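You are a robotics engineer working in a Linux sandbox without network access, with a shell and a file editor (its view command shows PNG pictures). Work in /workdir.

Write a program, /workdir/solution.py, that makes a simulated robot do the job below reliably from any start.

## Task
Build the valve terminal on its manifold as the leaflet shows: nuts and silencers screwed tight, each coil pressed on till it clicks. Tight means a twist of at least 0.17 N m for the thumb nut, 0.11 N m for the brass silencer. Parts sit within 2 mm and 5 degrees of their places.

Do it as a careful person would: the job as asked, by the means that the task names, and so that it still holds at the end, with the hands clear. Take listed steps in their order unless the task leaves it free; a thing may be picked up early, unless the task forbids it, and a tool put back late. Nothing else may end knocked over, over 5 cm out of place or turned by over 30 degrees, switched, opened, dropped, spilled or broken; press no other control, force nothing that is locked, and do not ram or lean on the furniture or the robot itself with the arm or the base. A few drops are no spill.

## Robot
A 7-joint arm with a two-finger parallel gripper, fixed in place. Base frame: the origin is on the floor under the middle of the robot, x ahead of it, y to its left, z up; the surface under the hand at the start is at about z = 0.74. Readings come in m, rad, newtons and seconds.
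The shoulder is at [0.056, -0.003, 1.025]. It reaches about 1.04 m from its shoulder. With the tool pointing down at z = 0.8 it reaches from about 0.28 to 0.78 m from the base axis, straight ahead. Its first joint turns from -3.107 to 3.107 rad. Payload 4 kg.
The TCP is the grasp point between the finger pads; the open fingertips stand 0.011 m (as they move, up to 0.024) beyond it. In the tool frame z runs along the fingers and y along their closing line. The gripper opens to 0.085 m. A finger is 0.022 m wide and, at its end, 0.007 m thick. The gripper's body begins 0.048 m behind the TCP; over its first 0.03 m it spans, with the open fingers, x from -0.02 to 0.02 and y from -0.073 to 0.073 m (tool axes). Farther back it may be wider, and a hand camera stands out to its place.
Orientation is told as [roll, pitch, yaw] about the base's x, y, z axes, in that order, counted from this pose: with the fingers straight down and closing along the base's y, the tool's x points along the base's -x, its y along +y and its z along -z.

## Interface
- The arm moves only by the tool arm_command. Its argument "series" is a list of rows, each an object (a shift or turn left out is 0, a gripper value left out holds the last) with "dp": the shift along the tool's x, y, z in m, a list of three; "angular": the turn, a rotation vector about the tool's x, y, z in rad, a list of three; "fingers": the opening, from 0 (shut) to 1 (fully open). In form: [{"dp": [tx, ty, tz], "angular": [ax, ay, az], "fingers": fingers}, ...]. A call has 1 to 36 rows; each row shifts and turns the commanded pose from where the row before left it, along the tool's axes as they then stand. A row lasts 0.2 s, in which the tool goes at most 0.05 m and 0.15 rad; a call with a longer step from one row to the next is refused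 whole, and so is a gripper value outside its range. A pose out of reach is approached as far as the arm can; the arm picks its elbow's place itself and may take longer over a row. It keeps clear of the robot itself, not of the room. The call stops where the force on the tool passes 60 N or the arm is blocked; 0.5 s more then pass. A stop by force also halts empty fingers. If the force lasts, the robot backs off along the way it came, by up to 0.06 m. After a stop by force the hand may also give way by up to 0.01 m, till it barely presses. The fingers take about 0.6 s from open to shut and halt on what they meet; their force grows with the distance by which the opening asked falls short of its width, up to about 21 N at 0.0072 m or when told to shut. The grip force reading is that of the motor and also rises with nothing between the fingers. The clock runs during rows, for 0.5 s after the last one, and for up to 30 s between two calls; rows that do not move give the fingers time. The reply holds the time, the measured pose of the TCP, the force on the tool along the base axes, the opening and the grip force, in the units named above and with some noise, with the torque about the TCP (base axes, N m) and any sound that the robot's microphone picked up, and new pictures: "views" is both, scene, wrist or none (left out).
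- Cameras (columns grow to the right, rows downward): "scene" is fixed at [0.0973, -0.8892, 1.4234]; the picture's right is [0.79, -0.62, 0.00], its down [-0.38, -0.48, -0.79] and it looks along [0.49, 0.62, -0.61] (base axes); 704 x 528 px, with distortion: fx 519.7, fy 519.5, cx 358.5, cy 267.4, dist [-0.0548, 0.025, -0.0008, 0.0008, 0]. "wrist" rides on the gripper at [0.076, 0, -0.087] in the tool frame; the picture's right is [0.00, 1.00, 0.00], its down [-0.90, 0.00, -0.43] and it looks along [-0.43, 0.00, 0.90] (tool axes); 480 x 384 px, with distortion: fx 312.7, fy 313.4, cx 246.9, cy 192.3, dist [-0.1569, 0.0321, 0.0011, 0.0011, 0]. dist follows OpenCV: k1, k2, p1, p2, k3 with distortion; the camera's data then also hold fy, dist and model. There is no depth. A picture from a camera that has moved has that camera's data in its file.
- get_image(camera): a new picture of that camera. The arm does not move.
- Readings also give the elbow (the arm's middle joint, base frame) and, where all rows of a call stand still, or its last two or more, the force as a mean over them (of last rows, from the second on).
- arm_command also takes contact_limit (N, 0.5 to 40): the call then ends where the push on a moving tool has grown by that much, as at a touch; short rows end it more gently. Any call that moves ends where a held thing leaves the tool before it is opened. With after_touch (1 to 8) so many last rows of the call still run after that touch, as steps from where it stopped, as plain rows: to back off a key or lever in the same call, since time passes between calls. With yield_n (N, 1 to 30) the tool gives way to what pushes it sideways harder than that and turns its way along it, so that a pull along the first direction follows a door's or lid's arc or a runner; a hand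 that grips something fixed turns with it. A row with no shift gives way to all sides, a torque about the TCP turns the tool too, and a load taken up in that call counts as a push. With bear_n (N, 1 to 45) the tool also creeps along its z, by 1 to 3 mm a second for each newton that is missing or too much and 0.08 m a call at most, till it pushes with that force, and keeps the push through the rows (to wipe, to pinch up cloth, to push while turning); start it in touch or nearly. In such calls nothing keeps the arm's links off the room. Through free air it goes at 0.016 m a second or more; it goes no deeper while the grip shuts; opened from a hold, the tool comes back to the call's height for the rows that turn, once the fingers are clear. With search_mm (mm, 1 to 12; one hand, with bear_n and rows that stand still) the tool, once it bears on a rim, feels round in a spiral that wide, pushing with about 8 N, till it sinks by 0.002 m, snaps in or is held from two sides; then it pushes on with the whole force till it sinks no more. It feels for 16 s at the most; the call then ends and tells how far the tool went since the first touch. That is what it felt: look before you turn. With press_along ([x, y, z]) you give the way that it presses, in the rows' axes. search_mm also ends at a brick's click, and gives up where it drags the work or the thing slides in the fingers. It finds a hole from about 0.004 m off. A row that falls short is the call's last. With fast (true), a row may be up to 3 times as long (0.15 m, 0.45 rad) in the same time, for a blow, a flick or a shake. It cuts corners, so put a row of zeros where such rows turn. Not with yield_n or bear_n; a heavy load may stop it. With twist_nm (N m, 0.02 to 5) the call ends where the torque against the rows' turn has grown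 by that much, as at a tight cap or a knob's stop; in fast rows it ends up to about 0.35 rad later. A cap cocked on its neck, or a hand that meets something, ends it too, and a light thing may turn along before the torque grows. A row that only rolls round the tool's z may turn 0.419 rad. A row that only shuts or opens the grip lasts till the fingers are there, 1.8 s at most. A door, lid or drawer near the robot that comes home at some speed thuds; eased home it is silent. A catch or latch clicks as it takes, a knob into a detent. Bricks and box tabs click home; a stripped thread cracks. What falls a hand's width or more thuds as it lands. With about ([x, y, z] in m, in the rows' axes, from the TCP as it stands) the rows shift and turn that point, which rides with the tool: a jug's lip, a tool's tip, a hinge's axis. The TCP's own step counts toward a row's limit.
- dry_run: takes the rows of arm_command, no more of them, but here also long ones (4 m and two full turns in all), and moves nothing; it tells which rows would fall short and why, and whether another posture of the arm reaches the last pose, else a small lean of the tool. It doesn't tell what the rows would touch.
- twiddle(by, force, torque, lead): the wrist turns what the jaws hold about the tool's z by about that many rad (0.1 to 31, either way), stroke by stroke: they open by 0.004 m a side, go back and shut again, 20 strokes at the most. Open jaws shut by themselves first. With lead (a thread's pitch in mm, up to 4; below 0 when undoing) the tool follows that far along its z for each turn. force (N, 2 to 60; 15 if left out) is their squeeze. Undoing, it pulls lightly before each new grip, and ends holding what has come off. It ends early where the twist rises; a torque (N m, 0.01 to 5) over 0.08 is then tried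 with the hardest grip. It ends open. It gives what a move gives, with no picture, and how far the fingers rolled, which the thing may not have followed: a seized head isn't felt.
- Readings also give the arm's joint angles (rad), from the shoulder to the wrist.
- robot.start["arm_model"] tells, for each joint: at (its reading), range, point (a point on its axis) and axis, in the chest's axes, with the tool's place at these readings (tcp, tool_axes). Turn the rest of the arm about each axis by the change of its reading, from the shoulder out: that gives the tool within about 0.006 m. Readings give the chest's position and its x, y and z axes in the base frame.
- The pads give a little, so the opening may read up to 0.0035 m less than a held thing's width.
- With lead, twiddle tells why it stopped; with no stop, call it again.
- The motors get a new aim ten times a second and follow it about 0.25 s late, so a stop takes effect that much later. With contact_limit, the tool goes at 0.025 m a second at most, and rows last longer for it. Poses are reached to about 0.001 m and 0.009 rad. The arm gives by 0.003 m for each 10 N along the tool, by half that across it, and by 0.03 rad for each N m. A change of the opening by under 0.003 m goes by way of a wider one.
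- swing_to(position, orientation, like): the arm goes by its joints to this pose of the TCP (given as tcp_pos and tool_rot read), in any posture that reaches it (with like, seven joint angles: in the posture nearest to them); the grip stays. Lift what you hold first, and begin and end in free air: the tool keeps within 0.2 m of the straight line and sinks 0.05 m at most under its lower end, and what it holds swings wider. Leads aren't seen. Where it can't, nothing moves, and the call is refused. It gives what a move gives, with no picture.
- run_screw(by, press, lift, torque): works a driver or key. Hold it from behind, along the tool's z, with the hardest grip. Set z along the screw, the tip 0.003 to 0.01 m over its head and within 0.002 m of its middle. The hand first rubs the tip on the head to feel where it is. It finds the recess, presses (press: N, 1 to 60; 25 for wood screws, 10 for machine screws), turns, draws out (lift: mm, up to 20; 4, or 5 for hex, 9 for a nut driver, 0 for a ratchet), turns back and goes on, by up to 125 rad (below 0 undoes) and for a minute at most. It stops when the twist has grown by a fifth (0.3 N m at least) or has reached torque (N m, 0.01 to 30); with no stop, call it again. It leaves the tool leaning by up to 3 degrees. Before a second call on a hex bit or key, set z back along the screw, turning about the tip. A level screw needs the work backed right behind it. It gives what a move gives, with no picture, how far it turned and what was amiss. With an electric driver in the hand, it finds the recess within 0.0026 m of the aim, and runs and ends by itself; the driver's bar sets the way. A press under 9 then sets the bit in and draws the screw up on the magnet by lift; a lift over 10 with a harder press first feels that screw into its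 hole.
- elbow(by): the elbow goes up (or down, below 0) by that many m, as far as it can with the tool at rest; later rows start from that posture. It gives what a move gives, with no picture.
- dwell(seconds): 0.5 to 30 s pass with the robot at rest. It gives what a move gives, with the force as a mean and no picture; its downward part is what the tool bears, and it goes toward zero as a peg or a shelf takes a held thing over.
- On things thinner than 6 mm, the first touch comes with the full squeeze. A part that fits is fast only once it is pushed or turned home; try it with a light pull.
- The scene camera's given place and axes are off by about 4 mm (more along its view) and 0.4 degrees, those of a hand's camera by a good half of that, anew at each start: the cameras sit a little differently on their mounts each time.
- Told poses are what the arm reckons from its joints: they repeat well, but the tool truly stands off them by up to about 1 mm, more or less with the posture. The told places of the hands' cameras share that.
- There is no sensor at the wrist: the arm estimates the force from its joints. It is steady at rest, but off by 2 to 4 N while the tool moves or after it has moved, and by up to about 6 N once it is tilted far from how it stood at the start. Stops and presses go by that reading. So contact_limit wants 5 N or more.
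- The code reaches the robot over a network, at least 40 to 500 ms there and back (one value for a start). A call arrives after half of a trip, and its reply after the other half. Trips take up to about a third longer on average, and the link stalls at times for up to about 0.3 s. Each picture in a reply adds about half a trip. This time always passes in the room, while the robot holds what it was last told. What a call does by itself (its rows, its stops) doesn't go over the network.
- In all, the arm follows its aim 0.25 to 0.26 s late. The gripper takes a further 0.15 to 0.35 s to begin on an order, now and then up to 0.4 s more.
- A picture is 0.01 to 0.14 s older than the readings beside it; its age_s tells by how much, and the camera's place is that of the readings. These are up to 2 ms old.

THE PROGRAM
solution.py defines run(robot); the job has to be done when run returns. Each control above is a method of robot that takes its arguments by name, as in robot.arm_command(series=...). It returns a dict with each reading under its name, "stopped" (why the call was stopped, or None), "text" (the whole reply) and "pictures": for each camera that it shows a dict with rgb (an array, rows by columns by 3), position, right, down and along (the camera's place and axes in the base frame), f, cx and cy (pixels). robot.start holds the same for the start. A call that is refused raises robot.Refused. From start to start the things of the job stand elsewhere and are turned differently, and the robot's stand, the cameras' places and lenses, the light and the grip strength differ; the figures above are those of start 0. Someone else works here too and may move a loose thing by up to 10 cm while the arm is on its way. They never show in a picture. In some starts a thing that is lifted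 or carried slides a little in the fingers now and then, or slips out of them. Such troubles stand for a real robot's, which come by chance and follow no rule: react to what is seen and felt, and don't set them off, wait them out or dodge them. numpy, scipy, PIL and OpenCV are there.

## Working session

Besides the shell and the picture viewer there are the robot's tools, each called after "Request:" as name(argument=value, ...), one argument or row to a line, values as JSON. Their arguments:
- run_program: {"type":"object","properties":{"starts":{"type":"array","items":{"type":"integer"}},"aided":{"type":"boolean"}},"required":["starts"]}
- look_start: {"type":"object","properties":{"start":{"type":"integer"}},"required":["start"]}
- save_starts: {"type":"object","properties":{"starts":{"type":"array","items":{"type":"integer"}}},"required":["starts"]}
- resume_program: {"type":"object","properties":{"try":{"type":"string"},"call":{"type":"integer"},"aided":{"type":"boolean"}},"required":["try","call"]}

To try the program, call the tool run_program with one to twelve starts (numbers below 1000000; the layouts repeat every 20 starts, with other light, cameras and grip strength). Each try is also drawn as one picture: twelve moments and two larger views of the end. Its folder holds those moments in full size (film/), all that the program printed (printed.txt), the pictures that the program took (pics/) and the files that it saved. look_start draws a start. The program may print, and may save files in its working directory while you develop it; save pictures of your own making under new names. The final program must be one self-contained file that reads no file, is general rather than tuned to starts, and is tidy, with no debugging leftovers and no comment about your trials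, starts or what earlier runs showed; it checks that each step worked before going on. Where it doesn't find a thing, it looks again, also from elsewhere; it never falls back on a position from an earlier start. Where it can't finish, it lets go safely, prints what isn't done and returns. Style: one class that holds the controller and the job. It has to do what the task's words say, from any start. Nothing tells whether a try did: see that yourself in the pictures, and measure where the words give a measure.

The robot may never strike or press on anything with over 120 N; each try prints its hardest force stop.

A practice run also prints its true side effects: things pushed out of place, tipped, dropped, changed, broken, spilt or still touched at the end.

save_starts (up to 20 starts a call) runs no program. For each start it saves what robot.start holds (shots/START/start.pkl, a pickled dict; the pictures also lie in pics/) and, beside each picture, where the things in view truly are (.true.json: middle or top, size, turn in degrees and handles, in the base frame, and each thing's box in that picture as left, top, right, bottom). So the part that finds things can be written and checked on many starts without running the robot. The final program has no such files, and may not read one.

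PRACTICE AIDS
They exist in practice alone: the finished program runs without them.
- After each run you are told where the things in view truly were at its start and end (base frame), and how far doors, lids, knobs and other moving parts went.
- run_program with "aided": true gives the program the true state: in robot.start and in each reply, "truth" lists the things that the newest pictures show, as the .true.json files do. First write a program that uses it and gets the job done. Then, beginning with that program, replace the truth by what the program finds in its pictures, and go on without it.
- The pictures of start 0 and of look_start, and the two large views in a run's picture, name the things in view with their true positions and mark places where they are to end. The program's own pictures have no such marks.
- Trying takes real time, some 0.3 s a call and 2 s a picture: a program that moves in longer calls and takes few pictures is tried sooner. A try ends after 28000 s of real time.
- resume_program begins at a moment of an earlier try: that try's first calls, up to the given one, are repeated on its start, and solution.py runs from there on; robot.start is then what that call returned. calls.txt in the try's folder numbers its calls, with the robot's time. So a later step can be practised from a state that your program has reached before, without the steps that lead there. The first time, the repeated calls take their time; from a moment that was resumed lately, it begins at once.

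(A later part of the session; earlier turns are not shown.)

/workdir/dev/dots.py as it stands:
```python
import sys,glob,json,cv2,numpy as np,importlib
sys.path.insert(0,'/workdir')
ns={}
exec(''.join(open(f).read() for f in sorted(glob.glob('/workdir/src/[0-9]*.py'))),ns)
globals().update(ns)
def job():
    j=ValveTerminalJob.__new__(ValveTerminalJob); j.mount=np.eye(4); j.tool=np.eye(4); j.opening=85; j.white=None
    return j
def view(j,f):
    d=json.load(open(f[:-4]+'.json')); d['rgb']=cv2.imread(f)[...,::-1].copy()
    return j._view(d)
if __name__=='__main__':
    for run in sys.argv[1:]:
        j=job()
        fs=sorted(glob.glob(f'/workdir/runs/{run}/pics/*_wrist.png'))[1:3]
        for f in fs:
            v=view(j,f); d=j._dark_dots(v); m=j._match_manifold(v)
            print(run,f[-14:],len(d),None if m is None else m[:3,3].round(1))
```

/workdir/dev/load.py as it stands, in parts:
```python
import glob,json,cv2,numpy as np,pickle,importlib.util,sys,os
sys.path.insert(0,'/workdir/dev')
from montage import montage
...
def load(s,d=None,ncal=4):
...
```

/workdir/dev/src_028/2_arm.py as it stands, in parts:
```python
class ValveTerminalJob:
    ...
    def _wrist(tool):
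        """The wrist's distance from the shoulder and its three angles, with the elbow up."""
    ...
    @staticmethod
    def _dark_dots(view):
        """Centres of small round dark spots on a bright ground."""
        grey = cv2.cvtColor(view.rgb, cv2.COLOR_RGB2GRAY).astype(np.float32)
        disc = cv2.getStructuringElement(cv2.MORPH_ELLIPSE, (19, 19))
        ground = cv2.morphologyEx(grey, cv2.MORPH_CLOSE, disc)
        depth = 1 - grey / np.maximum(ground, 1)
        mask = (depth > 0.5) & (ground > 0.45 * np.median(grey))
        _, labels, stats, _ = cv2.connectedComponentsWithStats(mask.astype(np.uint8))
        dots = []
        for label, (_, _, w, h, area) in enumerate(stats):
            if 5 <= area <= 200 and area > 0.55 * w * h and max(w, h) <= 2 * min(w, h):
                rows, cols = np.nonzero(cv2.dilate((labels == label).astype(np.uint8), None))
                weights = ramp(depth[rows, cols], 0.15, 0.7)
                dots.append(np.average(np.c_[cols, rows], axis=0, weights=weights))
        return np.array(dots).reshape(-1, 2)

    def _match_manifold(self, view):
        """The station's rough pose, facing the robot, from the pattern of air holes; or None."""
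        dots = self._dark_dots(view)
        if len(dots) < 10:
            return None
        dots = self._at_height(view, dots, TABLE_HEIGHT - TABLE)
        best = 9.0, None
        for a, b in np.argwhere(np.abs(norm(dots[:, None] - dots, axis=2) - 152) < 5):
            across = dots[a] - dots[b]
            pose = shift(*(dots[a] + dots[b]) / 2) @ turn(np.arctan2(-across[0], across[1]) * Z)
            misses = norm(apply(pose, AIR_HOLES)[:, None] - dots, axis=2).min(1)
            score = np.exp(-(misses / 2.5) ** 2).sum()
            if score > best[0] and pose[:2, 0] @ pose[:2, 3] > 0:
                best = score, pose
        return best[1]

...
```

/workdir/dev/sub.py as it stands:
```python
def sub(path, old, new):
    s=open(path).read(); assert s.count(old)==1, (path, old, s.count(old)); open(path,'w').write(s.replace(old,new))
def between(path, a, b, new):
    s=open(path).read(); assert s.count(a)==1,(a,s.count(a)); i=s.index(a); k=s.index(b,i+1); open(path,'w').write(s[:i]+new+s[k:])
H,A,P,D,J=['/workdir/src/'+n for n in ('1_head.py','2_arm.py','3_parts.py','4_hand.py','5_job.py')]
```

```bash
cd /workdir; export OMP_NUM_THREADS=1 OPENBLAS_NUM_THREADS=1; cat > /tmp/e.py <<'E'
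import sys; sys.path.insert(0,'/workdir/dev')
from sub import *
sub(A,'''    def _dark_dots(view):
        """Centres of small round dark spots on a bright ground."""''','''    def _dark_dots(view, contrast=0.5):
        """Centres of small round dark spots on a bright ground."""''')
sub(A,"mask = (depth > 0.5) &","mask = (depth > contrast) &")
sub(A,"if 5 <= area <= 200 and","if 4 <= area <= 200 and")
sub(A,'''    def _match_manifold(self, view):''','''    def _match_manifold(self, view, contrast):''')
sub(A,'''        dots = self._dark_dots(view)
        if len(dots) < 10:''','''        dots = self._dark_dots(view, contrast)
        if len(dots) < 10:''')
E
python3 /tmp/e.py; cat > /tmp/t.py <<'E'
import sys; sys.path.insert(0,'/workdir/dev')
from dots import *
runs=sorted(glob.glob('/workdir/runs/02[2358]_*'))
res={}
for run in runs:
    j=job(); f=sorted(glob.glob(run+'/pics/*_wrist.png'))[1]
    v0=view(j,f); ref=None; row=[]
    for blur in (0,0.7,1.1):
        v=Record(**vars(v0)); v.rgb=cv2.GaussianBlur(v0.rgb,(0,0),blur) if blur else v0.rgb
        for c in (0.5,0.4,0.3):
            m=j._match_manifold(v,c)
            if ref is None and m is not None: ref=m
            ok=0 if m is None else 1 if norm(m[:3,3]-ref[:3,3])<3 else -1
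            res.setdefault((blur,c),[]).append(ok); row.append(ok)
    if -1 in row or 0 in row[:3]: print(run[-12:],row)
for k,v in res.items(): print(k,v.count(1),v.count(0),v.count(-1))
E
timeout 200 python3 /tmp/t.py
```

```text
/022_start45 [1, 1, 1, 1, 1, 1, -1, 1, 1]
/023_start64 [1, 1, 1, 1, 1, 1, 0, -1, 1]
025_start107 [1, 1, 1, 1, 1, 1, -1, 1, 1]
025_start110 [1, 1, 1, -1, 1, 1, 0, -1, 1]
028_start121 [1, 1, 1, -1, 1, 1, 0, 0, 1]
(0, 0.5) 48 0 0
(0, 0.4) 48 0 0
(0, 0.3) 48 0 0
(0.7, 0.5) 43 3 2
(0.7, 0.4) 48 0 0
(0.7, 0.3) 48 0 0
(1.1, 0.5) 25 21 2
(1.1, 0.4) 42 4 2
(1.1, 0.3) 48 0 0
```

```bash
cd /workdir; python3 - <<'E'
import json,glob,numpy as np,cv2
fs=sorted(glob.glob('runs/028_start122/pics/*_wrist.png'))[-7:]
for f in fs:
    d=json.load(open(f[:-4]+'.json'))
    r,dn,a=map(np.array,(d['right'],d['down'],d['along']))
    x=-.9*dn-.43*a; z=-.43*dn+.9*a
    p=np.array(d['position'])*1000-76*x+87*z
    print(f[-13:],p.round(1),'z',z.round(3),'x',x.round(3))
ims=[cv2.imread(f) for f in fs[-6:]]
cv2.imwrite('/tmp/m122.png',np.vstack([np.hstack(ims[:3]),np.hstack(ims[3:])]))
E
grep -n -A32 "^def grips_of\|^def make_grips\|^GRIPS\|^def fingertip" src/1_head.py | head -120
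```

```text
358_wrist.png [ 426.4 -118.6  856.4] z [ 0.002 -0.003 -0.997] x [-0.256 -0.964  0.002]
361_wrist.png [ 411.5 -132.6  856.2] z [ 0.001 -0.003 -0.997] x [0.988 0.133 0.001]
365_wrist.png [ 373.1 -153.7  784.8] z [ 0.783  0.36  -0.502] x [0.455 0.214 0.862]
368_wrist.png [ 421.1 -196.2  856.8] z [-0.     0.001 -0.997] x [-0.421  0.904  0.001]
371_wrist.png [ 415.1 -183.6  817. ] z [-0.    -0.004 -0.997] x [ 0.824 -0.563  0.002]
378_wrist.png [549.8 269.5 868.1] z [ 0.003  0.    -0.997] x [0.865 0.496 0.003]
399_wrist.png [545.8 268.4 862.2] z [ 0.263  0.145 -0.951] x [0.824 0.476 0.3  ]
207:def fingertip(opening):
208-    """How far the fingertips stand beyond the TCP."""
209-    return np.sqrt(57.15 ** 2 - (opening / 2 - 5.5) ** 2) - 32.4
210-
211-
212-def finger_solids(opening):
213-    pad, tip = opening / 2, fingertip(opening)
214-    solids = []
215-    for side in (-1, 1):
216-        solids += [box(11, (side * pad, side * (pad + 7)), (tip - 38, tip)),
217-                   box(8, (side * (pad + 7), side * (pad + 13.5)), (tip - 38, tip - 6.5)),
218-                   box(14, (side * pad, side * (pad + 20)), (tip - 45, tip - 38)),
219-                   box(18, (side * pad, side * (pad + 33)), (tip - 56, tip - 45)),
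220-                   box(20, (0, side * min(pad + 43, 74)), (-50, tip - 56))]
221-    return solids
222-
223-
224-HAND_BODY = [box(20, 74, (-100, -50)), rod(40, (-200, -100)), rod(48, (-350, -200)),
225-             box((-57, -30), 22, (-121, -83)), box((37, 100), 16, (-125, -82)),
226-             box((37, 81), 50, (-168, -136))]
227-BODY_POINTS = skin(HAND_BODY, 14)
228-
229-
230-@lru_cache(maxsize=None)
231-def finger_points(opening, spacing):
232-    return skin(finger_solids(min(opening, FULLY_OPEN)), spacing)
233-
234-
235-# ---------------------------------------------------------------------------- the parts
236-# A part's frame lies in the middle of its foot, with z up and x along its length.
237-
238-HOLE_ROW = (-23, -11, 0, 11, 23)
239-
--
404:GRIPS = {
405-    "seal plate": list_grips(22, [0], (0, 4), (0, -14, 14), [3.6], 3, flat=True)
406-    + list_grips(64, [0.5], (0, 4), [0], [3.6], 3, 3.0, flat=True),
407-    "clamp bar": list_grips(18, [0], (0, 8), (22, 0, 42, -22, -42), [7.5], 2, flat=True),
408-    "blue valve": VALVE_GRIPS, "red valve": VALVE_GRIPS, "blanking block": block_grips(1),
409-    "thumb nut": list_grips(24, [0], (0, 12), (0, -6, 6), (5, 2.5, 0, -2.5), 9, waist=(6, 18)),
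410-    "solenoid coil": list_grips(22, [0], (0, 14), (0, -6, 6), (1, 4, -3), 9, waist=(0, 27)),
411-    "brass silencer": list_grips(20, [0], (0, 27), (0, -6, 6), (2, -1, -4), 9, waist=(17, 42)),
412-}
413-
414-# Ways to come onto a part: how much wider than it the fingers stand, by what angle they stand
415-# askew, so that they turn it as they shut, and what that costs.
416-APPROACHES = ((18, 0, 0.0), (12, 0, 0.3), (7, 0, 0.9), (21, 0.25, 2.0), (21, -0.25, 2.0),
417-              (40, 0.5, 3.5), (40, -0.5, 3.5))
418-# The turns from facing the robot at which a lying part is easiest to stand up.
419-SIDEWAYS = (1.1, -1.1, 1.6, -1.6, 0.7, -0.7)
420-
421-
422-# ---------------------------------------------------------------------------- the station
423-# The station's frame lies in the middle of the manifold's top face, with x towards the
424-# fittings at its back and y towards valve place 1.
425-
426-TABLE_HEIGHT = 740.0
427-TABLE, BOARD = -34.0, -26.0
428-RESTS = {"seal plate": -18.0, "clamp bar": -16.0}
429-PLACES = (76, 38, 0, -38, -76)
430-VALVE_ORDER = ("blue valve", "red valve", "blanking block", "blue valve", "red valve")
431-AIR_HOLES = np.array([(x, y, 0.0) for y in PLACES for x in (-11, 0, 11)])
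432-STUDS = ((-10, -110), (-10, 110))
433-PORTS = ((18, 148), (18, -148))
434-MANIFOLD = ([box(57, 178, (TABLE - 20, BOARD), "ground"), box(38, 130, (BOARD, 0)),
435-             box(38, (130, 166), (BOARD, 0), "dark"), box(38, (-166, -130), (BOARD, 0), "dark")]
436-            + [box((38, 53.5), (y - 13, y + 13), (-19, -10), "blue") for y in PLACES]
```

View /tmp/m122.png

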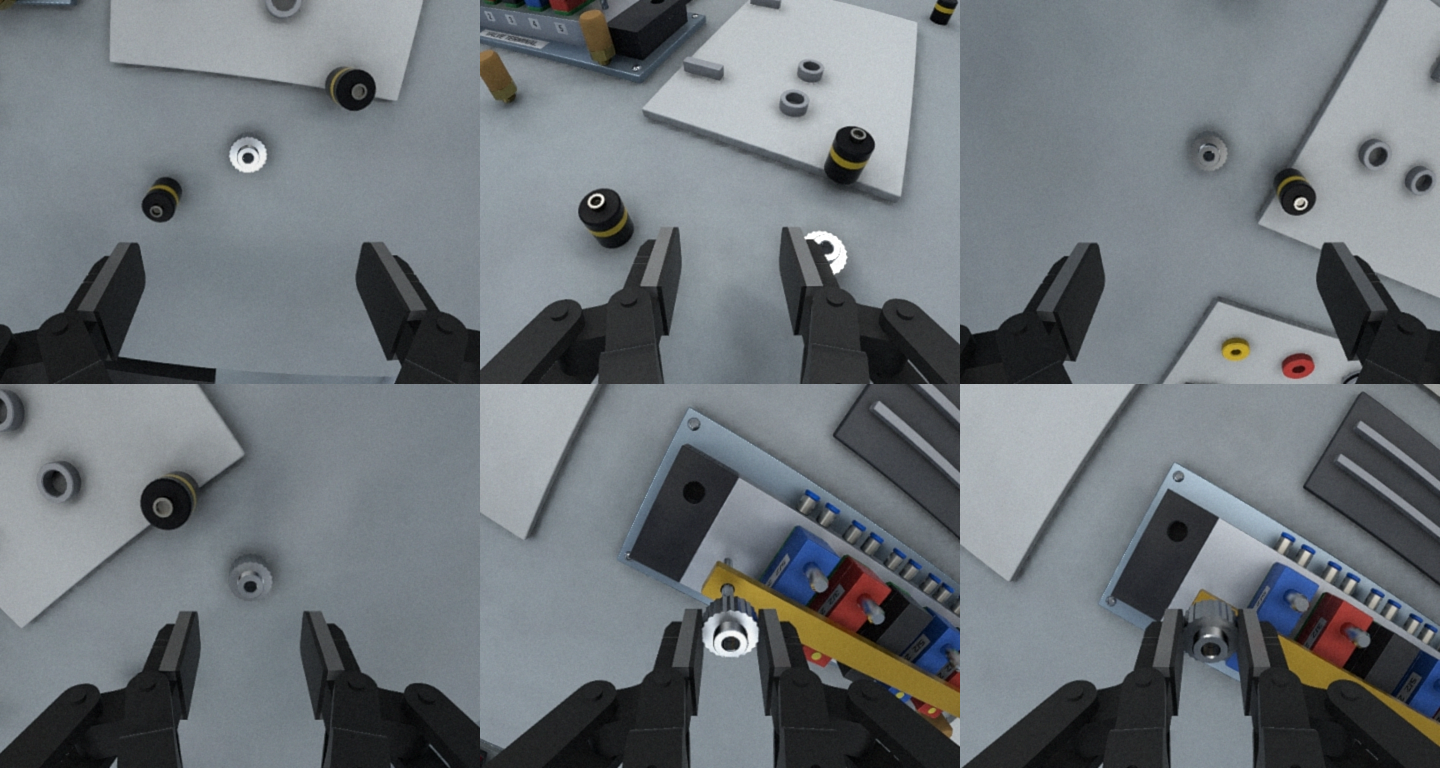

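```bash
cd /workdir; cat src/3_parts.py
```

```text
    # ------------------------------------------------------------------------ finding parts

    def _prepare(self, view):
        """Adds to a view its colour maps and its field of edges (as doubled angles)."""
        if hasattr(view, "maps"):
            return
        view.smooth = cv2.GaussianBlur((view.rgb / self.white).astype(np.float32), (0, 0), 0.7)
        logs = np.log(view.smooth + 0.06)
        chroma = logs[..., 0] - logs[..., 1] + 1j * (logs[..., 2] - logs[..., 1])
        view.maps = {}
        for colour, (hue, spread) in HUES.items():
            ratio = chroma / hue
            view.maps[colour] = packed(ramp(ratio.real, 0.25, 0.65)
                                       * ramp(np.abs(np.angle(ratio)), spread + 0.08, spread))
        view.maps["dark"] = packed(ramp(view.smooth.max(2), 0.78, 0.36)
                                   * ramp(np.abs(chroma), 0.45, 0.25))
        grey = logs.mean(2)
        filled = cv2.morphologyEx(grey, cv2.MORPH_CLOSE, np.ones((15, 15)))
        view.maps["hole"] = packed(ramp(filled - grey, 0.12, 0.5))
        slopes = [cv2.Sobel(logs, -1, *order, scale=1 / 8) for order in ((1, 0), (0, 1))]
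        field = ((slopes[0] + 1j * slopes[1]) ** 2).sum(2)
        field, strength = np.dstack([field.real, field.imag]), np.abs(field)[..., None]
        view.edges = packed(field / (strength + 0.02 ** 2 + 5 * np.median(strength)))
        view.wide_edges = cv2.GaussianBlur(view.edges, (0, 0), 1.2)
        view.sharp_edges = packed(field / (strength + 0.1 ** 2))
        fine = grey - cv2.GaussianBlur(grey, (0, 0), 1.5)
        field = (cv2.Sobel(fine, -1, 1, 0) + 1j * cv2.Sobel(fine, -1, 0, 1)) ** 2
        field /= cv2.GaussianBlur(np.abs(field), (0, 0), 1.2) + 8 * np.median(np.abs(field)) + 0.003
        view.stripes = packed(cv2.GaussianBlur(np.dstack([field.real, field.imag]), (0, 0), 1.0))
        view.hand = placed(view.tool, finger_solids(view.opening)) if view.on_wrist else []

    def _in_frame(self, view, points, margin=3):
        pixels = self._project(view, points)
        return ((pixels > margin) & (pixels < np.array(view.rgb.shape[1::-1]) - margin)).all(-1)

    def _outline(self, shape, pose, view, others=(), spacing=1.6):
        """The shape's edge points that show in a view, and the colours on their two sides."""
        solids, eye = placed(pose, shape), view.pose[:3, 3]
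        points, ways = edges(solids, eye, spacing)
        own = trace(solids, eye, points)[0] > 1 - 0.4 / norm(pose[:3, 3] - eye)
        points, ways = points[own], ways[own]
        shown = self._in_frame(view, points) & (trace(others, eye, points)[0] > 0.99)
        across = unit(np.cross(ways, points - eye))[shown]
        points = points[shown]
        beside = points + np.array([-0.7, 0.7, -2.0, 2.0])[:, None, None] * across
        palette = np.array([s.colour or "metal" for s in solids] + [""])
        sides = palette[trace(solids, eye, beside.reshape(-1, 3))[1]].reshape(4, -1)
        crowded = (sides[0] == sides[1]) & (sides[2] != sides[3])
        side_on = abs(pose[:3, 2] @ unit(pose[:3, 3] - eye)) < 0.7
        maps = {colour: view.maps[colour] for colour in set(sides[:2].ravel()) & set(view.maps)}
        knurl = solids[0] if side_on and "knurl" in palette else None
        return Record(points=points, across=across, sides=sides[:2], crowded=crowded, maps=maps,
                      share=shown.mean(), knurl=knurl)

    def _knurl_match(self, view, head, moves):
        """How much more a nut, seen from its side, shows lengthwise stripes than its surround."""
        centre, axis = head.pose[:3, 3], head.pose[:3, 2]
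        sideways = unit(np.cross(axis, view.pose[:3, 3] - centre))
        frame = np.array([sideways, np.cross(sideways, axis), axis])
        u, v = unit(np.diff(self._project(view, centre + np.outer((-6, 6), axis)), axis=0)[0])
        total = 0.0
        for weight, radius, across, along in KNURL_PATCHES:
            x, z = (grid.ravel() for grid in np.meshgrid(across, along))
            points = centre + np.c_[x, np.sqrt(np.maximum(radius ** 2 - x * x, 0)), z] @ frame
            stripes = self._sample(view.stripes, self._project(view, points[:, None] + moves))
            total += weight * ramp(stripes @ (v * v - u * u, -2 * u * v), 0.0, 0.5).mean(0)
        return total

    def _match(self, view, outline, moves=None):
        """How well edges and colours bear an outline out, as it is or for each move.

        Gives the mean (0 to 1) and the sum of what each point has over chance.
        """
        pixels = self._project(view, outline.points)
        normals = unit(self._project(view, outline.points + outline.across) - pixels)
        if moves is None:
            field, pixels = view.edges, pixels[:, None]
        else:
            field, pixels = view.wide_edges, self._project(view, outline.points[:, None] + moves)
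        doubled = np.c_[normals[:, 0] ** 2 - normals[:, 1] ** 2, 2 * normals.prod(1)]
        edge_match = np.einsum("nok,nk->o", self._sample(field, pixels), doubled) / len(pixels)
        if outline.knurl:
            grooves = self._knurl_match(view, outline.knurl, [0 * Z] if moves is None else moves)
            match = 0.8 * edge_match + 0.65 * grooves
            return match, len(pixels) * (match - 0.3)
        colour_match, count = 0.0, 0
        for colour, shades in outline.maps.items():
            for side, sign in ((0, -1), (1, 1)):
                inside = outline.sides[side] == colour
                rim = inside & ~np.isin(outline.sides[1 - side], (colour, "hole"))
                for chosen, way in ((inside, 1), (rim, -1)):
                    if chosen.any():
                        beside = pixels[chosen] + way * sign * 1.8 * normals[chosen, None]
                        colour_match += way * self._sample(shades, beside).sum(0)
                count += inside.sum()
        weight = min(count / 24, 0.5)
        return ((1 - weight) * edge_match + weight * colour_match / max(count, 1),
                len(pixels) * (edge_match - 0.3) + colour_match - 0.4 * count)

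    def _edge_offsets(self, view, outline, reach):
        """How far across each outline point the pictured edge lies, and how sure that is."""
        ticks = np.arange(-reach - 1.2, reach + 1.3, 0.3)
        crossings = outline.points[:, None] + ticks[:, None] * outline.across[:, None]
        pixels = self._project(view, crossings)
        shades = self._sample(view.smooth, pixels)
        steps = norm(shades[:, 4:] - shades[:, :-4], axis=2)
        rim = outline.sides[0] != outline.sides[1]
        agreement = np.zeros_like(steps)
        for colour, shades in outline.maps.items():
            sign = 1.0 * (outline.sides[1] == colour) - (outline.sides[0] == colour)
            shade = self._sample(shades, pixels)
            agreement += sign[:, None] * (shade[:, 4:] - shade[:, :-4])
        coloured = rim & np.isin(outline.sides, list(outline.maps)).any(0)
        ticks, rows = ticks[3:-3], np.arange(len(steps))
        left, centre, right = steps[:, :-2], steps[:, 1:-1], steps[:, 2:]
        worth = centre / (centre + 0.08) * (centre >= np.maximum(left, right))
        worth *= np.where(coloured[:, None], 0.3 + 1.2 * ramp(agreement[:, 1:-1], 0, 0.4), 0.8)
        best = (worth * np.exp(-0.5 * (ticks / reach) ** 2)).argmax(1)
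        left, centre, right = left[rows, best], centre[rows, best], right[rows, best]
        offsets = ticks[best] + 0.15 * (right - left) / np.maximum(2 * centre - left - right, 1e-6)
        return offsets, worth[rows, best] ** 2 * ~outline.crowded

    def _fit(self, kind, pose, views, others, slack, reaches, axes=np.eye(3)):
        """Moves a pose till the shape's edges lie on those in the views.

        `slack` says how far the middle may shift along `axes` and the part turn about them.
        """
        centre = apply(pose, MIDDLES[kind])
        stiffness, moved = np.diag(np.array(slack, float) ** -2), np.zeros(6)
        for reach in reaches:
            rows, offsets, weights = [], [], []
            for view in views:
                outline = self._outline(SHAPES[kind], pose, view, others + view.hand)
                if len(outline.points):
                    found, sure = self._edge_offsets(view, outline, reach)
                    rows.append(np.c_[outline.across @ axes,
                                      np.cross(outline.points - centre, outline.across) @ axes])
                    offsets.append(found)
                    weights.append(sure * (250 / norm(centre - view.pose[:3, 3])) ** 2)
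            if not rows:
                break
            rows, offsets, weights = map(np.concatenate, (rows, offsets, weights))
            step = np.zeros(6)
            for width in (reach, 0.5 * reach, 0.35 * reach, 0.35 * reach):
                weighted = rows.T * weights / (1 + ((offsets - rows @ step) / width) ** 2)
                step = np.linalg.solve(weighted @ rows + stiffness,
                                       weighted @ offsets - stiffness @ moved)
            moved += step
            pose = shift(*axes @ step[:3]) @ turn_about(centre, axes @ step[3:]) @ pose
            centre = centre + axes @ step[:3]
        return pose

    def _judge(self, kind, pose, views, others, least=0.3):
        """A part at this pose: its mean match, its summed evidence and how much of it shows."""
        part = Record(kind=kind, pose=pose, match=0.0, merit=0.0, shown=0.0, built=False, tries=0)
        for view in views:
            outline = self._outline(SHAPES[kind], pose, view, others + view.hand)
            if outline.share > least:
                (match,), (merit,) = self._match(view, outline)
                part.merit += merit
                part.match += outline.share * match
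                part.shown += outline.share
        part.match /= max(part.shown, 1e-6)
        return part

    def _views_of(self, point, views):
        """The few nearest views that have a point in their frame and clear of the fingers."""
        views = [v for v in views if self._in_frame(v, point) and norm(point - v.pose[:3, 3]) < 440
                 and trace(v.hand, v.pose[:3, 3], point[None])[1][0] < 0]
        return sorted(views, key=lambda v: norm(point - v.pose[:3, 3])
                      - 80 * self._in_frame(v, point, 30))[:3]

    def _around(self, point, without=None, within=130):
        """The solids that may hide or touch a part at this point."""
        return [s for s in self._obstacles(without)
                if norm(s.pose[:3, 3] - point) < norm(s.half) + within]

    def _measure(self, kind, pose, views, others):
        """Fits a resting part, as square on its support unless a tilt fits better."""
        up, middle, level = pose[2, :3], MIDDLES[kind], None
        reaches = (1.5, 1.0) if kind == "thumb nut" and abs(up[2]) < 0.7 else (4, 2.5, 1.5, 1)
        if is_round(kind) and abs(up[2]) < 0.7:
            square = unit(up * (1, 1, 0))
        else:
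            square = np.eye(3)[np.abs(up).argmax()] * np.sign(up[np.abs(up).argmax()])
        if up @ square > np.cos(0.4):
            level = pose @ turn_about(middle, turn_onto(square, up))
            level = self._fit(kind, level, views, others, (8, 8, 3, 1e-4, 1e-4, 0.3), reaches)
            lowest = apply(level, SKINS[kind])[:, 2].min()
            supports = self.station[2, 3] + np.array([TABLE, BOARD, RESTS.get(kind, BOARD)])
            drop = min(supports - lowest, key=abs)
            if abs(drop) < 4:
                level = self._fit(kind, shift(z=drop) @ level, views, others,
                                  (3, 3, 1e-3, 1e-4, 1e-4, 0.1), (1.5, 1.0))
            level = self._judge(kind, level, views, others)
            if level.match > 0.8 or kind in FLAT_PARTS and level.match > GOOD_MATCH:
                return level
        tilted = self._fit(kind, pose, views, others, (8, 8, 3, 0.15, 0.15, 0.3), reaches + (1,))
        tilted = self._judge(kind, tilted, views, others)
        if level and level.match > tilted.match - 0.03 - 0.04 * is_round(kind):
            return level
        return tilted

    def _cover(self, view, solids):
        """A map that is 0 where the solids show in a view and 1 elsewhere."""
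        free = np.ones(view.rgb.shape[:2], np.float32)
        for s in solids:
            points = skin([s], 15)
            points = points[(points - view.pose[:3, 3]) @ view.pose[:3, 2] > 20]
            if len(points) and self._in_frame(view, points, -40).any():
                hull = cv2.convexHull(np.int32(self._project(view, points).round()))
                cv2.fillConvexPoly(free, hull, 0)
        return cv2.erode(free, np.ones((5, 5)))

    def _unexplained_edges(self, view, fallen):
        """The sharp edges that lie off all known things or, after a fall, off their edges."""
        solids, eye = [s for s in self._obstacles() if s.colour != "ground"], view.pose[:3, 3]
        busy = [s for s in solids if not fallen or s.colour == "mixed" or s.half.min() < 6.5]
        free = self._cover(view, busy + view.hand)
        points = edges([s for s in solids if s.colour != "mixed"], eye, 1.0, 300)[0]
        points = points[self._in_frame(view, points)]
        points = points[trace(solids, eye, points)[0] > 0.99]
        lines = np.ones_like(free)
        lines[tuple(np.int32(self._project(view, points).round()).T[::-1])] = 0
        return unpacked(view.sharp_edges) * (free * cv2.erode(lines, np.ones((5, 5))))[..., None]

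    def _seeds(self, view, kind, fallen=False):
        """Pixels about which the view shows something of this kind that isn't known yet."""
        colours, solids = {s.colour for s in SHAPES[kind][:2]} & {"dark", *HUES}, self._obstacles()
        pixels_per_mm = 0.9 * view.lens[0, 0] / (view.pose[2, 3] - TABLE_HEIGHT)
        if colours:
            colours, gain = ({"yellow"}, 3) if fallen and len(colours) > 1 else (colours, 1)
            size = max(0.3 * SHAPES[kind][0].half[0], 6) * pixels_per_mm
            alike = [s for s in solids if s.colour in {"mixed", *colours}]
            free = self._cover(view, view.hand + alike)
            marks = gain * sum(unpacked(view.maps[colour]) for colour in colours) * free
            heat, least = cv2.GaussianBlur(marks, (0, 0), size), 2.2 * pixels_per_mm / size
        else:
            size, field = 4 * pixels_per_mm, self._unexplained_edges(view, fallen)
            heat = (cv2.GaussianBlur(norm(field, axis=2), (0, 0), size)
                    - 0.85 * norm(cv2.GaussianBlur(field, (0, 0), size), axis=2))
            least = 0.2 if fallen else 0.28
        heat += np.linspace(0, 0.01, heat.size).reshape(heat.shape)
        peaks = cv2.dilate(heat, np.ones((int(2.5 * size + 8) | 1,) * 2))
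        rows, cols = np.nonzero((heat >= peaks) & (heat > least))
        return [(heat[row, col], np.array([col, row])) for row, col in zip(rows, cols)]

    def _on_bench(self, point):
        x, y, _ = apply(inv(self.station), point)
        return -380 < x < 400 and abs(y) < 560 and norm(point[:2]) > 230

    def _filling(self, kind, pose, moves, view):
        """For each move, how much of the part would show in its colours, less how much not."""
        solids, size = placed(pose, SHAPES[kind]), np.ptp(SKINS[kind], axis=0)
        ticks = np.arange(-norm(size) / 2, norm(size) / 2, 3.5)
        grid = np.stack(np.meshgrid(ticks, ticks), -1).reshape(-1, 2)
        points = apply(pose, MIDDLES[kind]) + grid @ view.pose[:3, :2].T
        hits = trace([s for s in solids if s.half[2] > 0.5], view.pose[:3, 3], points)[1]
        total = 0.0
        for index, s in enumerate(s for s in solids if s.half[2] > 0.5):
            if s.colour in view.maps and np.any(hits == index):
                pixels = self._project(view, points[hits == index, None] + moves)
                total += (2 * self._sample(view.maps[s.colour], pixels) - 1).sum(0)
        return total * 3.5 ** 2 / np.sort(size)[1:].prod()

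    def _best_move(self, kind, pose, moves, views, least=0.5, rough=False):
        """The pose after that one of the moves which the views bear out best, and its match.

        For a rough pose the coloured area counts besides the edges.
        """
        total, shown = -norm(moves, axis=1) / 1000, 0.0
        for view in views:
            outline = self._outline(SHAPES[kind], pose, view, view.hand, 2.5)
            if outline.share > least:
                filling = 0.5 * self._filling(kind, pose, moves, view) if rough else 0
                total = total + outline.share * (self._match(view, outline, moves)[0] + filling)
                shown += outline.share
        return shift(*moves[total.argmax()]) @ pose, total.max() / max(shown, 1.6 * least)

    def _home_in(self, kind, pose, views, rough):
        """Tries ever smaller turns of a part that isn't upright, each with its best shift."""
        for angle, span in ((0.2, 6.0), (0.1, 3.0), (0.05, 1.5)):
            ticks = np.linspace(-span, span, 7)
            moves = np.stack(np.meshgrid(ticks, ticks, ticks[1::2]), -1).reshape(-1, 3)
            for axis in range(2 if is_round(kind) else 3):
                turned = [turn_about(apply(pose, MIDDLES[kind]), a * pose[:3, axis]) @ pose
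                          for a in (0, angle, -angle)]
                pose = max((self._best_move(kind, p, moves, views, rough=rough and span > 2)
                            for p in turned), key=lambda trial: trial[1])[0]
        return pose

    def _triangulate(self, kind, pose, view, views, others, fallen):
        """Fits a pose in one view, then slides it along the line of sight to suit all views."""
        pose = self._fit(kind, pose, [view], others, (8, 8, 1, 0.005, 0.005, 0.3), (4, 2))
        sight = view.pose[:3, 3] - apply(pose, MIDDLES[kind])
        heights = np.arange(-36, 37, 1.5) if fallen else np.arange(-9, 24, 1.5)
        ways = [np.outer(heights, sight / sight[2])]
        if not is_round(kind):
            play = 0.6 * SHAPES[kind][0].half[0]
            ways.append(np.outer(np.arange(-play, play, 1.5), pose[:3, 0]))
        for moves in ways:
            pose = self._best_move(kind, pose, moves, views, rough=fallen)[0]
        return pose

    def _identify(self, kind, view, pixel, views, fallen=False):
        """The part of this kind that best explains what shows about a pixel, or None."""
        eye, ground = view.pose[:3, 3], self._at_height(view, pixel, TABLE_HEIGHT)[0]
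        others, rise = self._around(ground), MARKS[kind][2]
        share = trace(others, eye - rise * Z, ground[None] - rise * Z)[0][0]
        middle = eye + min(share, 1.0) * (ground - eye)
        views = self._views_of(middle, views)
        ticks = np.linspace(-1, 1, 13) * (8.5 if is_round(kind) else 16 if fallen else 13)
        grid = np.stack(np.meshgrid(ticks, ticks, [0]), -1).reshape(-1, 3)
        trials = []
        for attitude in rest_attitudes(kind) + (fallen_attitudes(kind) if fallen else []):
            centred = attitude @ shift(*-MARKS[kind])
            height = middle[2] - rise - apply(centred, SKINS[kind])[:, 2].min()
            pose = shift(*self._at_height(view, pixel, height)[0]) @ centred
            pose, match = self._best_move(kind, pose, grid, [view], rough=fallen)
            trials.append((match + 0.1 * (attitude[2, 2] > 0.99), pose))
        trials.sort(key=lambda trial: -trial[0])
        found = []
        for match, pose in trials[:7 if fallen else 4]:
            if match > max(FAIR_MATCH[kind] - 0.14, trials[0][0] - 0.15):
                for _ in range(1 if is_round(kind) else 2):
                    pose = self._triangulate(kind, pose, view, views, others, fallen)
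                if abs(pose[2, 2]) < 0.99 and (fallen or match > trials[0][0] - 0.08):
                    pose = self._home_in(kind, pose, views, fallen)
                found.append(self._measure(kind, pose, views, others))
        if found and max(part.match for part in found) > 0.4:
            best = max(found, key=lambda part: part.merit)
            found += [self._measure(kind, pose, views, others) for pose in look_alikes(best)]
        found = [part for part in found if self._rests(part, others)]
        return max(found, key=self._credit, default=None)

    @staticmethod
    def _credit(part):
        """The evidence for a pose, in which standing upright counts too."""
        return part.merit + 6 * part.shown * (part.pose[2, 2] > 0.99)

    def _likeliest(self, believed, rivals):
        """The part as it is believed to lie, unless a rival pose is borne out clearly better."""
        best = max([believed] + rivals, key=self._credit)
        return best if self._credit(best) > 1.1 * self._credit(believed) + 5 else believed

    @staticmethod
    def _rests(part, others):
        """Whether a part is borne by something and sunk into nothing but a pin or post."""
        gaps = distance(others, apply(part.pose, SKINS[part.kind]))
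        core = distance(others, middle_of(part)[None])[0]
        least_core = -4 if is_round(part.kind) else 1
        return part.shown > 0.5 and -6.5 < gaps.min() < 23 and core > least_core

    def _discover(self, kind, views, fallen=False):
        """Adds the parts of a kind that the views show and that weren't known."""
        seeds = []
        for view in views:
            for heat, pixel in self._seeds(view, kind, fallen):
                point = self._at_height(view, pixel, TABLE_HEIGHT + 14)[0]
                span = norm(point - view.pose[:3, 3])
                if self._on_bench(point) and span < 420:
                    clear = self._in_frame(view, point, 35) * (pixel[1] < 230)
                    seeds.append(Record(view=view, pixel=pixel, point=point,
                                        rank=heat * (1 + clear) / span))
        seeds.sort(key=lambda seed: -seed.rank)
        known, spots = len(self.parts), 0
        while seeds and not (fallen and spots >= (25 if self._missing(kind) else 8)):
            spots += 1
            group, best = [s for s in seeds if norm(s.point - seeds[0].point) < 16], None
            for seed in group[:3]:
                part = self._identify(kind, seed.view, seed.pixel, views, fallen)
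                if part and (not best or part.match > best.match):
                    best = part
                if best and best.match > GOOD_MATCH or not (fallen or best and best.match > 0.35):
                    break
            seeds = [s for s in seeds if norm(s.point - group[0].point) >= 16]
            if best and best.match > FAIR_MATCH[kind]:
                self.parts.append(best)
                solids = placed(best.pose, SHAPES[kind])
                seeds = [s for s in seeds if distance(solids, np.linspace(
                    s.point, 0.85 * s.point + 0.15 * s.view.pose[:3, 3], 15)).min() > 6]
        if fallen:
            found, self.parts = self.parts[known:], self.parts[:known]
            for part in sorted(found, key=self._credit, reverse=True):
                self.parts += [part] * self._missing(kind)

    def _is_known(self, part):
        return any(other is part for other in self.parts)

    def _forget(self, part):
        self.parts = [other for other in self.parts if other is not part]

    def _loose(self, kind=None):
        return [part for part in self.parts
                if not part.built and part is not self.held and kind in (None, part.kind)]

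    def _missing(self, kind):
        return sum(part.kind == kind for part in self.parts) < NEEDED[kind]

    def _recheck(self, part, views):
        """Measures a loose part again if the views show it, and forgets it if it is gone."""
        middle = middle_of(part)
        views, others = self._views_of(middle, views), self._around(middle, part)
        if self._judge(part.kind, part.pose, views, others).shown < 0.7:
            return
        fresh = self._measure(part.kind, part.pose, views, others)
        if part.tries > 0.5:
            alikes = [self._measure(part.kind, pose, views, others) for pose in look_alikes(fresh)]
            fresh = self._likeliest(fresh, [p for p in alikes if self._rests(p, others)])
        if fresh.match < GOOD_MATCH or fresh.pose[2, 2] < 0.9:
            known = self.parts
            self._forget(part)
            pixel = self._project(views[0], apply(part.pose, MARKS[part.kind]))
            fallen = fresh.pose[2, 2] < 0.9 or fresh.match < 0.6 and part.tries > 0.5
            other = self._identify(part.kind, views[0], pixel, views, fallen)
            self.parts = known
            fresh = self._likeliest(fresh, [other] if other else [])
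        stands = abs(fresh.pose[2, 2]) > 0.9999
        if fresh.match < FAIR_MATCH[part.kind] - 0.05:
            self._forget(part)
        elif fresh.shown > 1.3 or stands or norm(middle_of(fresh) - middle) > 4:
            part.pose, part.match = fresh.pose, fresh.match

    def _observe(self, views, about=None):
        """Brings the map of loose parts up to date, everywhere in the views or about a point."""
        for part in self._loose():
            if about is None or norm(middle_of(part) - about) < 125:
                self._recheck(part, views)
        for kind in NEEDED:
            if self._missing(kind):
                self._discover(kind, views)

    def _locate_leaflet(self, views):
        """Slides and turns the leaflet's outline to where the views show most of it."""
        def pose_at(x, y, yaw):
            turned = turn_about(LEAFLET_POSE[:3, 3], yaw * Z) @ LEAFLET_POSE
            return self.station @ shift(x, y) @ turned

        sheet = np.concatenate([np.linspace((0, -207.5, 0), (0, 207.5, 0), 60)] + [
            np.linspace((0, y, 5), (0, y, 295), 60) for y in (-207.5, 207.5)])
        ways = np.repeat([Y, Z, Z], 60, axis=0)

        def support(place):
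            pose, total = pose_at(*place), 0.0
            points = apply(pose, sheet)
            for view in views:
                pixels = self._project(view, points)
                along = unit(self._project(view, points + ways @ pose[:3, :3].T) - pixels)
                doubled = np.c_[along[:, 1] ** 2 - along[:, 0] ** 2, -2 * along.prod(1)]
                agreement = (self._sample(view.wide_edges, pixels) * doubled).sum(1)
                total += agreement[self._in_frame(view, points)].sum()
            return total

        y = 0.0
        for _ in range(2):
            x, y, yaw = max(product(np.arange(-30, 31, 2.5), [y], np.arange(-0.09, 0.091, 0.015)),
                            key=support)
            x, y, yaw = max(product([x], np.arange(-120, 121, 2.0), [yaw]), key=support)
        self.fixtures["leaflet"] = placed(pose_at(x, y, yaw), LEAFLET)

    def _take_stock(self, views):
        """Maps the fixtures and the loose parts from the first round of views."""
        scene = self._view(self.robot.start["pictures"]["scene"], on_wrist=False)
        self._prepare(scene)
        self._locate_leaflet(views + [scene])
        self._discover("seal plate", views)
        seals = [p.pose for p in self.parts if p.pose[2, 3] > TABLE_HEIGHT + 12]
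        if len(seals) > 1:
            seals.sort(key=lambda pose: pose[:3, 3] @ self.station[:3, 1])
            row = seals[-1][:3, 3] - seals[0][:3, 3]
            rack = shift(*(seals[0][:3, 3] + row / 2)) @ turn(np.arctan2(-row[0], row[1]) * Z)
            self.fixtures["rack"] = placed(rack, RACK)
        self._discover("clamp bar", views)
        for bar in (p.pose for p in self.parts if p.kind == "clamp bar"):
            x, y, _ = bar[:3, 0] * np.sign(bar[:3, 0] @ self.station[:3, 0])
            board = shift(*bar[:2, 3], TABLE_HEIGHT + 18) @ turn(np.arctan2(y, x) * Z)
            self.fixtures["board"] = placed(board, FITTINGS_BOARD)
        for kind in list(NEEDED)[2:]:
            self._discover(kind, views)
```

```bash
cd /workdir; sed -n 236,335p src/1_head.py; cat dev/alike.py | head -40
```

```text
# A part's frame lies in the middle of its foot, with z up and x along its length.

HOLE_ROW = (-23, -11, 0, 11, 23)


def block_shape(colour):
    return [box(31.8, 10.85, (0, 26), colour)] + [spot(2.75, 0, "hole", x) for x in HOLE_ROW]


def valve_shape(colour):
    return block_shape(colour) + [rod(3.6, (26, 46), x=19), spot(3, 26, "yellow", -26)]


SHAPES = {
    "seal plate": [box(31.9, 10.9, (0, 4), "green")]
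    + [spot(2.8, z, x=x) for x in HOLE_ROW for z in (0, 4)],
    "blue valve": valve_shape("blue"),
    "red valve": valve_shape("red"),
    "blanking block": block_shape("dark"),
    "clamp bar": [box(120.8, 8.85, (0, 8), "yellow")]
    + [spot(3.5, z, x=x) for x in (-110, 110) for z in (0, 8)],
    "thumb nut": [rod(11.8, (6, 18), "knurl"), rod(6.8, (0, 6)),
                  spot(3.1, 18, "hole"), spot(3.3, 0, "hole")],
    "solenoid coil": [rod(10.7, (0, 14), "dark"), rod(10.8, (14, 20.5), "yellow"),
                      rod(10.65, (20.5, 26.5), "dark"), rod(4.1, (26.5, 31.5))],
    "brass silencer": [rod(9.85, (17, 39.5), "brown"), rod(10.3, (7.5, 17)), rod(5, (0, 7.5)),
                       rod(8, (30, 42), "brown")],
}
NEEDED = {"seal plate": 5, "clamp bar": 1, "blue valve": 2, "red valve": 2, "brass silencer": 2,
          "solenoid coil": 4, "blanking block": 1, "thumb nut": 2}
FLAT_PARTS = ("seal plate", "clamp bar")
GOOD_MATCH = 0.68
FAIR_MATCH = {kind: 0.6 if kind == "thumb nut" else 0.5 for kind in NEEDED}
SKINS = {kind: skin(shape, 4.0) for kind, shape in SHAPES.items()}
MIDDLES = {kind: (points.min(0) + points.max(0)) / 2 for kind, points in SKINS.items()}
# The middle of what catches the eye in a picture of each part.
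MARKS = {**MIDDLES, "brass silencer": 29 * Z, "blue valve": 14 * Z, "red valve": 14 * Z}

# Each colour as log(red / green) + j log(blue / green) against the bench, with its spread of hue.
HUES = {"green": (-0.73 - 0.5j, 0.3), "blue": (-0.42 + 0.53j, 0.35), "red": (0.95 - 0.1j, 0.3),
        "yellow": (0.15 - 0.85j, 0.16), "brown": (0.32 - 0.48j, 0.13)}

# Patches on and around a nut's side: weight, radius, and offsets across and along from its head.
KNURL_PATCHES = ((0.75, 12, np.linspace(-11, 11, 12), (-4, -2, 0, 2, 4)),
                 (0.35, 6.8, (-4, -2, 0, 2, 4), (-8.5, -9.5, -10.5)),
                 (-0.35, 6.8, (-4, -2, 0, 2, 4), (8.5, 9.5, 10.5)),
                 (-0.3, 0, (-10.5, 10.5), (-11, -9.5, 9.5, 11)),
                 (-0.45, 0, (-16.5, -15, 15, 16.5), (-4, 0, 4)))


def is_round(kind):
    return SHAPES[kind][0].rounded


def middle_of(part):
    return apply(part.pose, MIDDLES[part.kind])


def spun(attitude, count, span=2 * PI):
    """An attitude, turned about the vertical in even steps."""
    return [turn(k * span / count * Z) @ attitude for k in range(count)]


def rest_attitudes(kind):
    """The ways in which a part is mostly found."""
    if is_round(kind):
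        return [np.eye(4), DOWN] + spun(turn(PI / 2 * Y), 16) + spun(turn(PI / 4 * Y), 10)
    if "valve" in kind:
        return spun(np.eye(4), 24)
    return spun(np.eye(4), 48 if kind == "clamp bar" else 12, PI)


def fallen_attitudes(kind):
    """The further ways in which a part may lie or lean after a fall."""
    if is_round(kind):
        tilts = ((1, 0, 6), (3, 0, 14), (5, 0, 14), (6, 0, 10), (7, 0, 6))
    elif kind == "clamp bar":
        tilts = ((0.4, 0, 96), (0, 2, 96))
    else:
        tilts = ([(0, roll, 18) for roll in (0, 1, 2)]
                 + [(pitch, roll, 18) for pitch in (1, 2, 3) for roll in (-1, 0, 1, 2)]
                 + [(4, roll, 8) for roll in (0, 2)])
    return [attitude for pitch, roll, count in tilts
            for attitude in spun(turn(pitch * PI / 8 * Y) @ turn(roll * PI / 4 * X), count)]


def look_alikes(part):
    """Other poses in which the part's main body would take about the same room."""
    if part.kind in FLAT_PARTS:
        turns = []
    elif is_round(part.kind):
        turns = [DOWN]
    else:
        turns = [turn(a * PI * Z) @ turn(b * PI / 2 * X)
                 for a in range(1 + ("valve" in part.kind)) for b in range(4)][1:]
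    heights = {"thumb nut": (9, 12), "solenoid coil": (13.5,), "brass silencer": (25,)}
    return [part.pose @ shift(z=z) @ t @ shift(z=-z)
            for t in turns for z in heights.get(part.kind, (13,))]


"""Margins between the believed pose and its look-alikes at every final plan."""
from rep import *
import re
for name in sys.argv[1:]:
    r=Run(name); out=[]
    for l in open(r.dir+'/printed.txt'):
        m=re.match(r'\[(\d+) \d+\] plan (\w+ \w+) \[([^\]]*)\] tilt 0.0 .*final c',l)
        if not m or m.group(2) in S.FLAT_PARTS or 'valve' in m.group(2): continue
        n=int(m.group(1)); c=np.array(m.group(3).split(),float); j=r.map(n+3)
        ps=[q for q in j.parts if q.kind==m.group(2) and np.linalg.norm(S.middle_of(q)-c)<4]
        if not ps: continue
        p=ps[0]; V=[r.view(n)]; others=j._around(c,p); f=j._measure(p.kind,p.pose,V,others)
        al=[j._measure(p.kind,pose,V,others) for pose in S.look_alikes(f)]; al=[a for a in al if j._rests(a,others)]
        b=j._likeliest(f,al)
        out.append(f"{p.kind[:3]} {j._credit(f):.0f}/{max([j._credit(a) for a in al],default=0):.0f}"+(f' FLIP@{n} t{deg(b.pose)}' if b is not f else ''))
    print(name,'; '.join(out),flush=True)
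```

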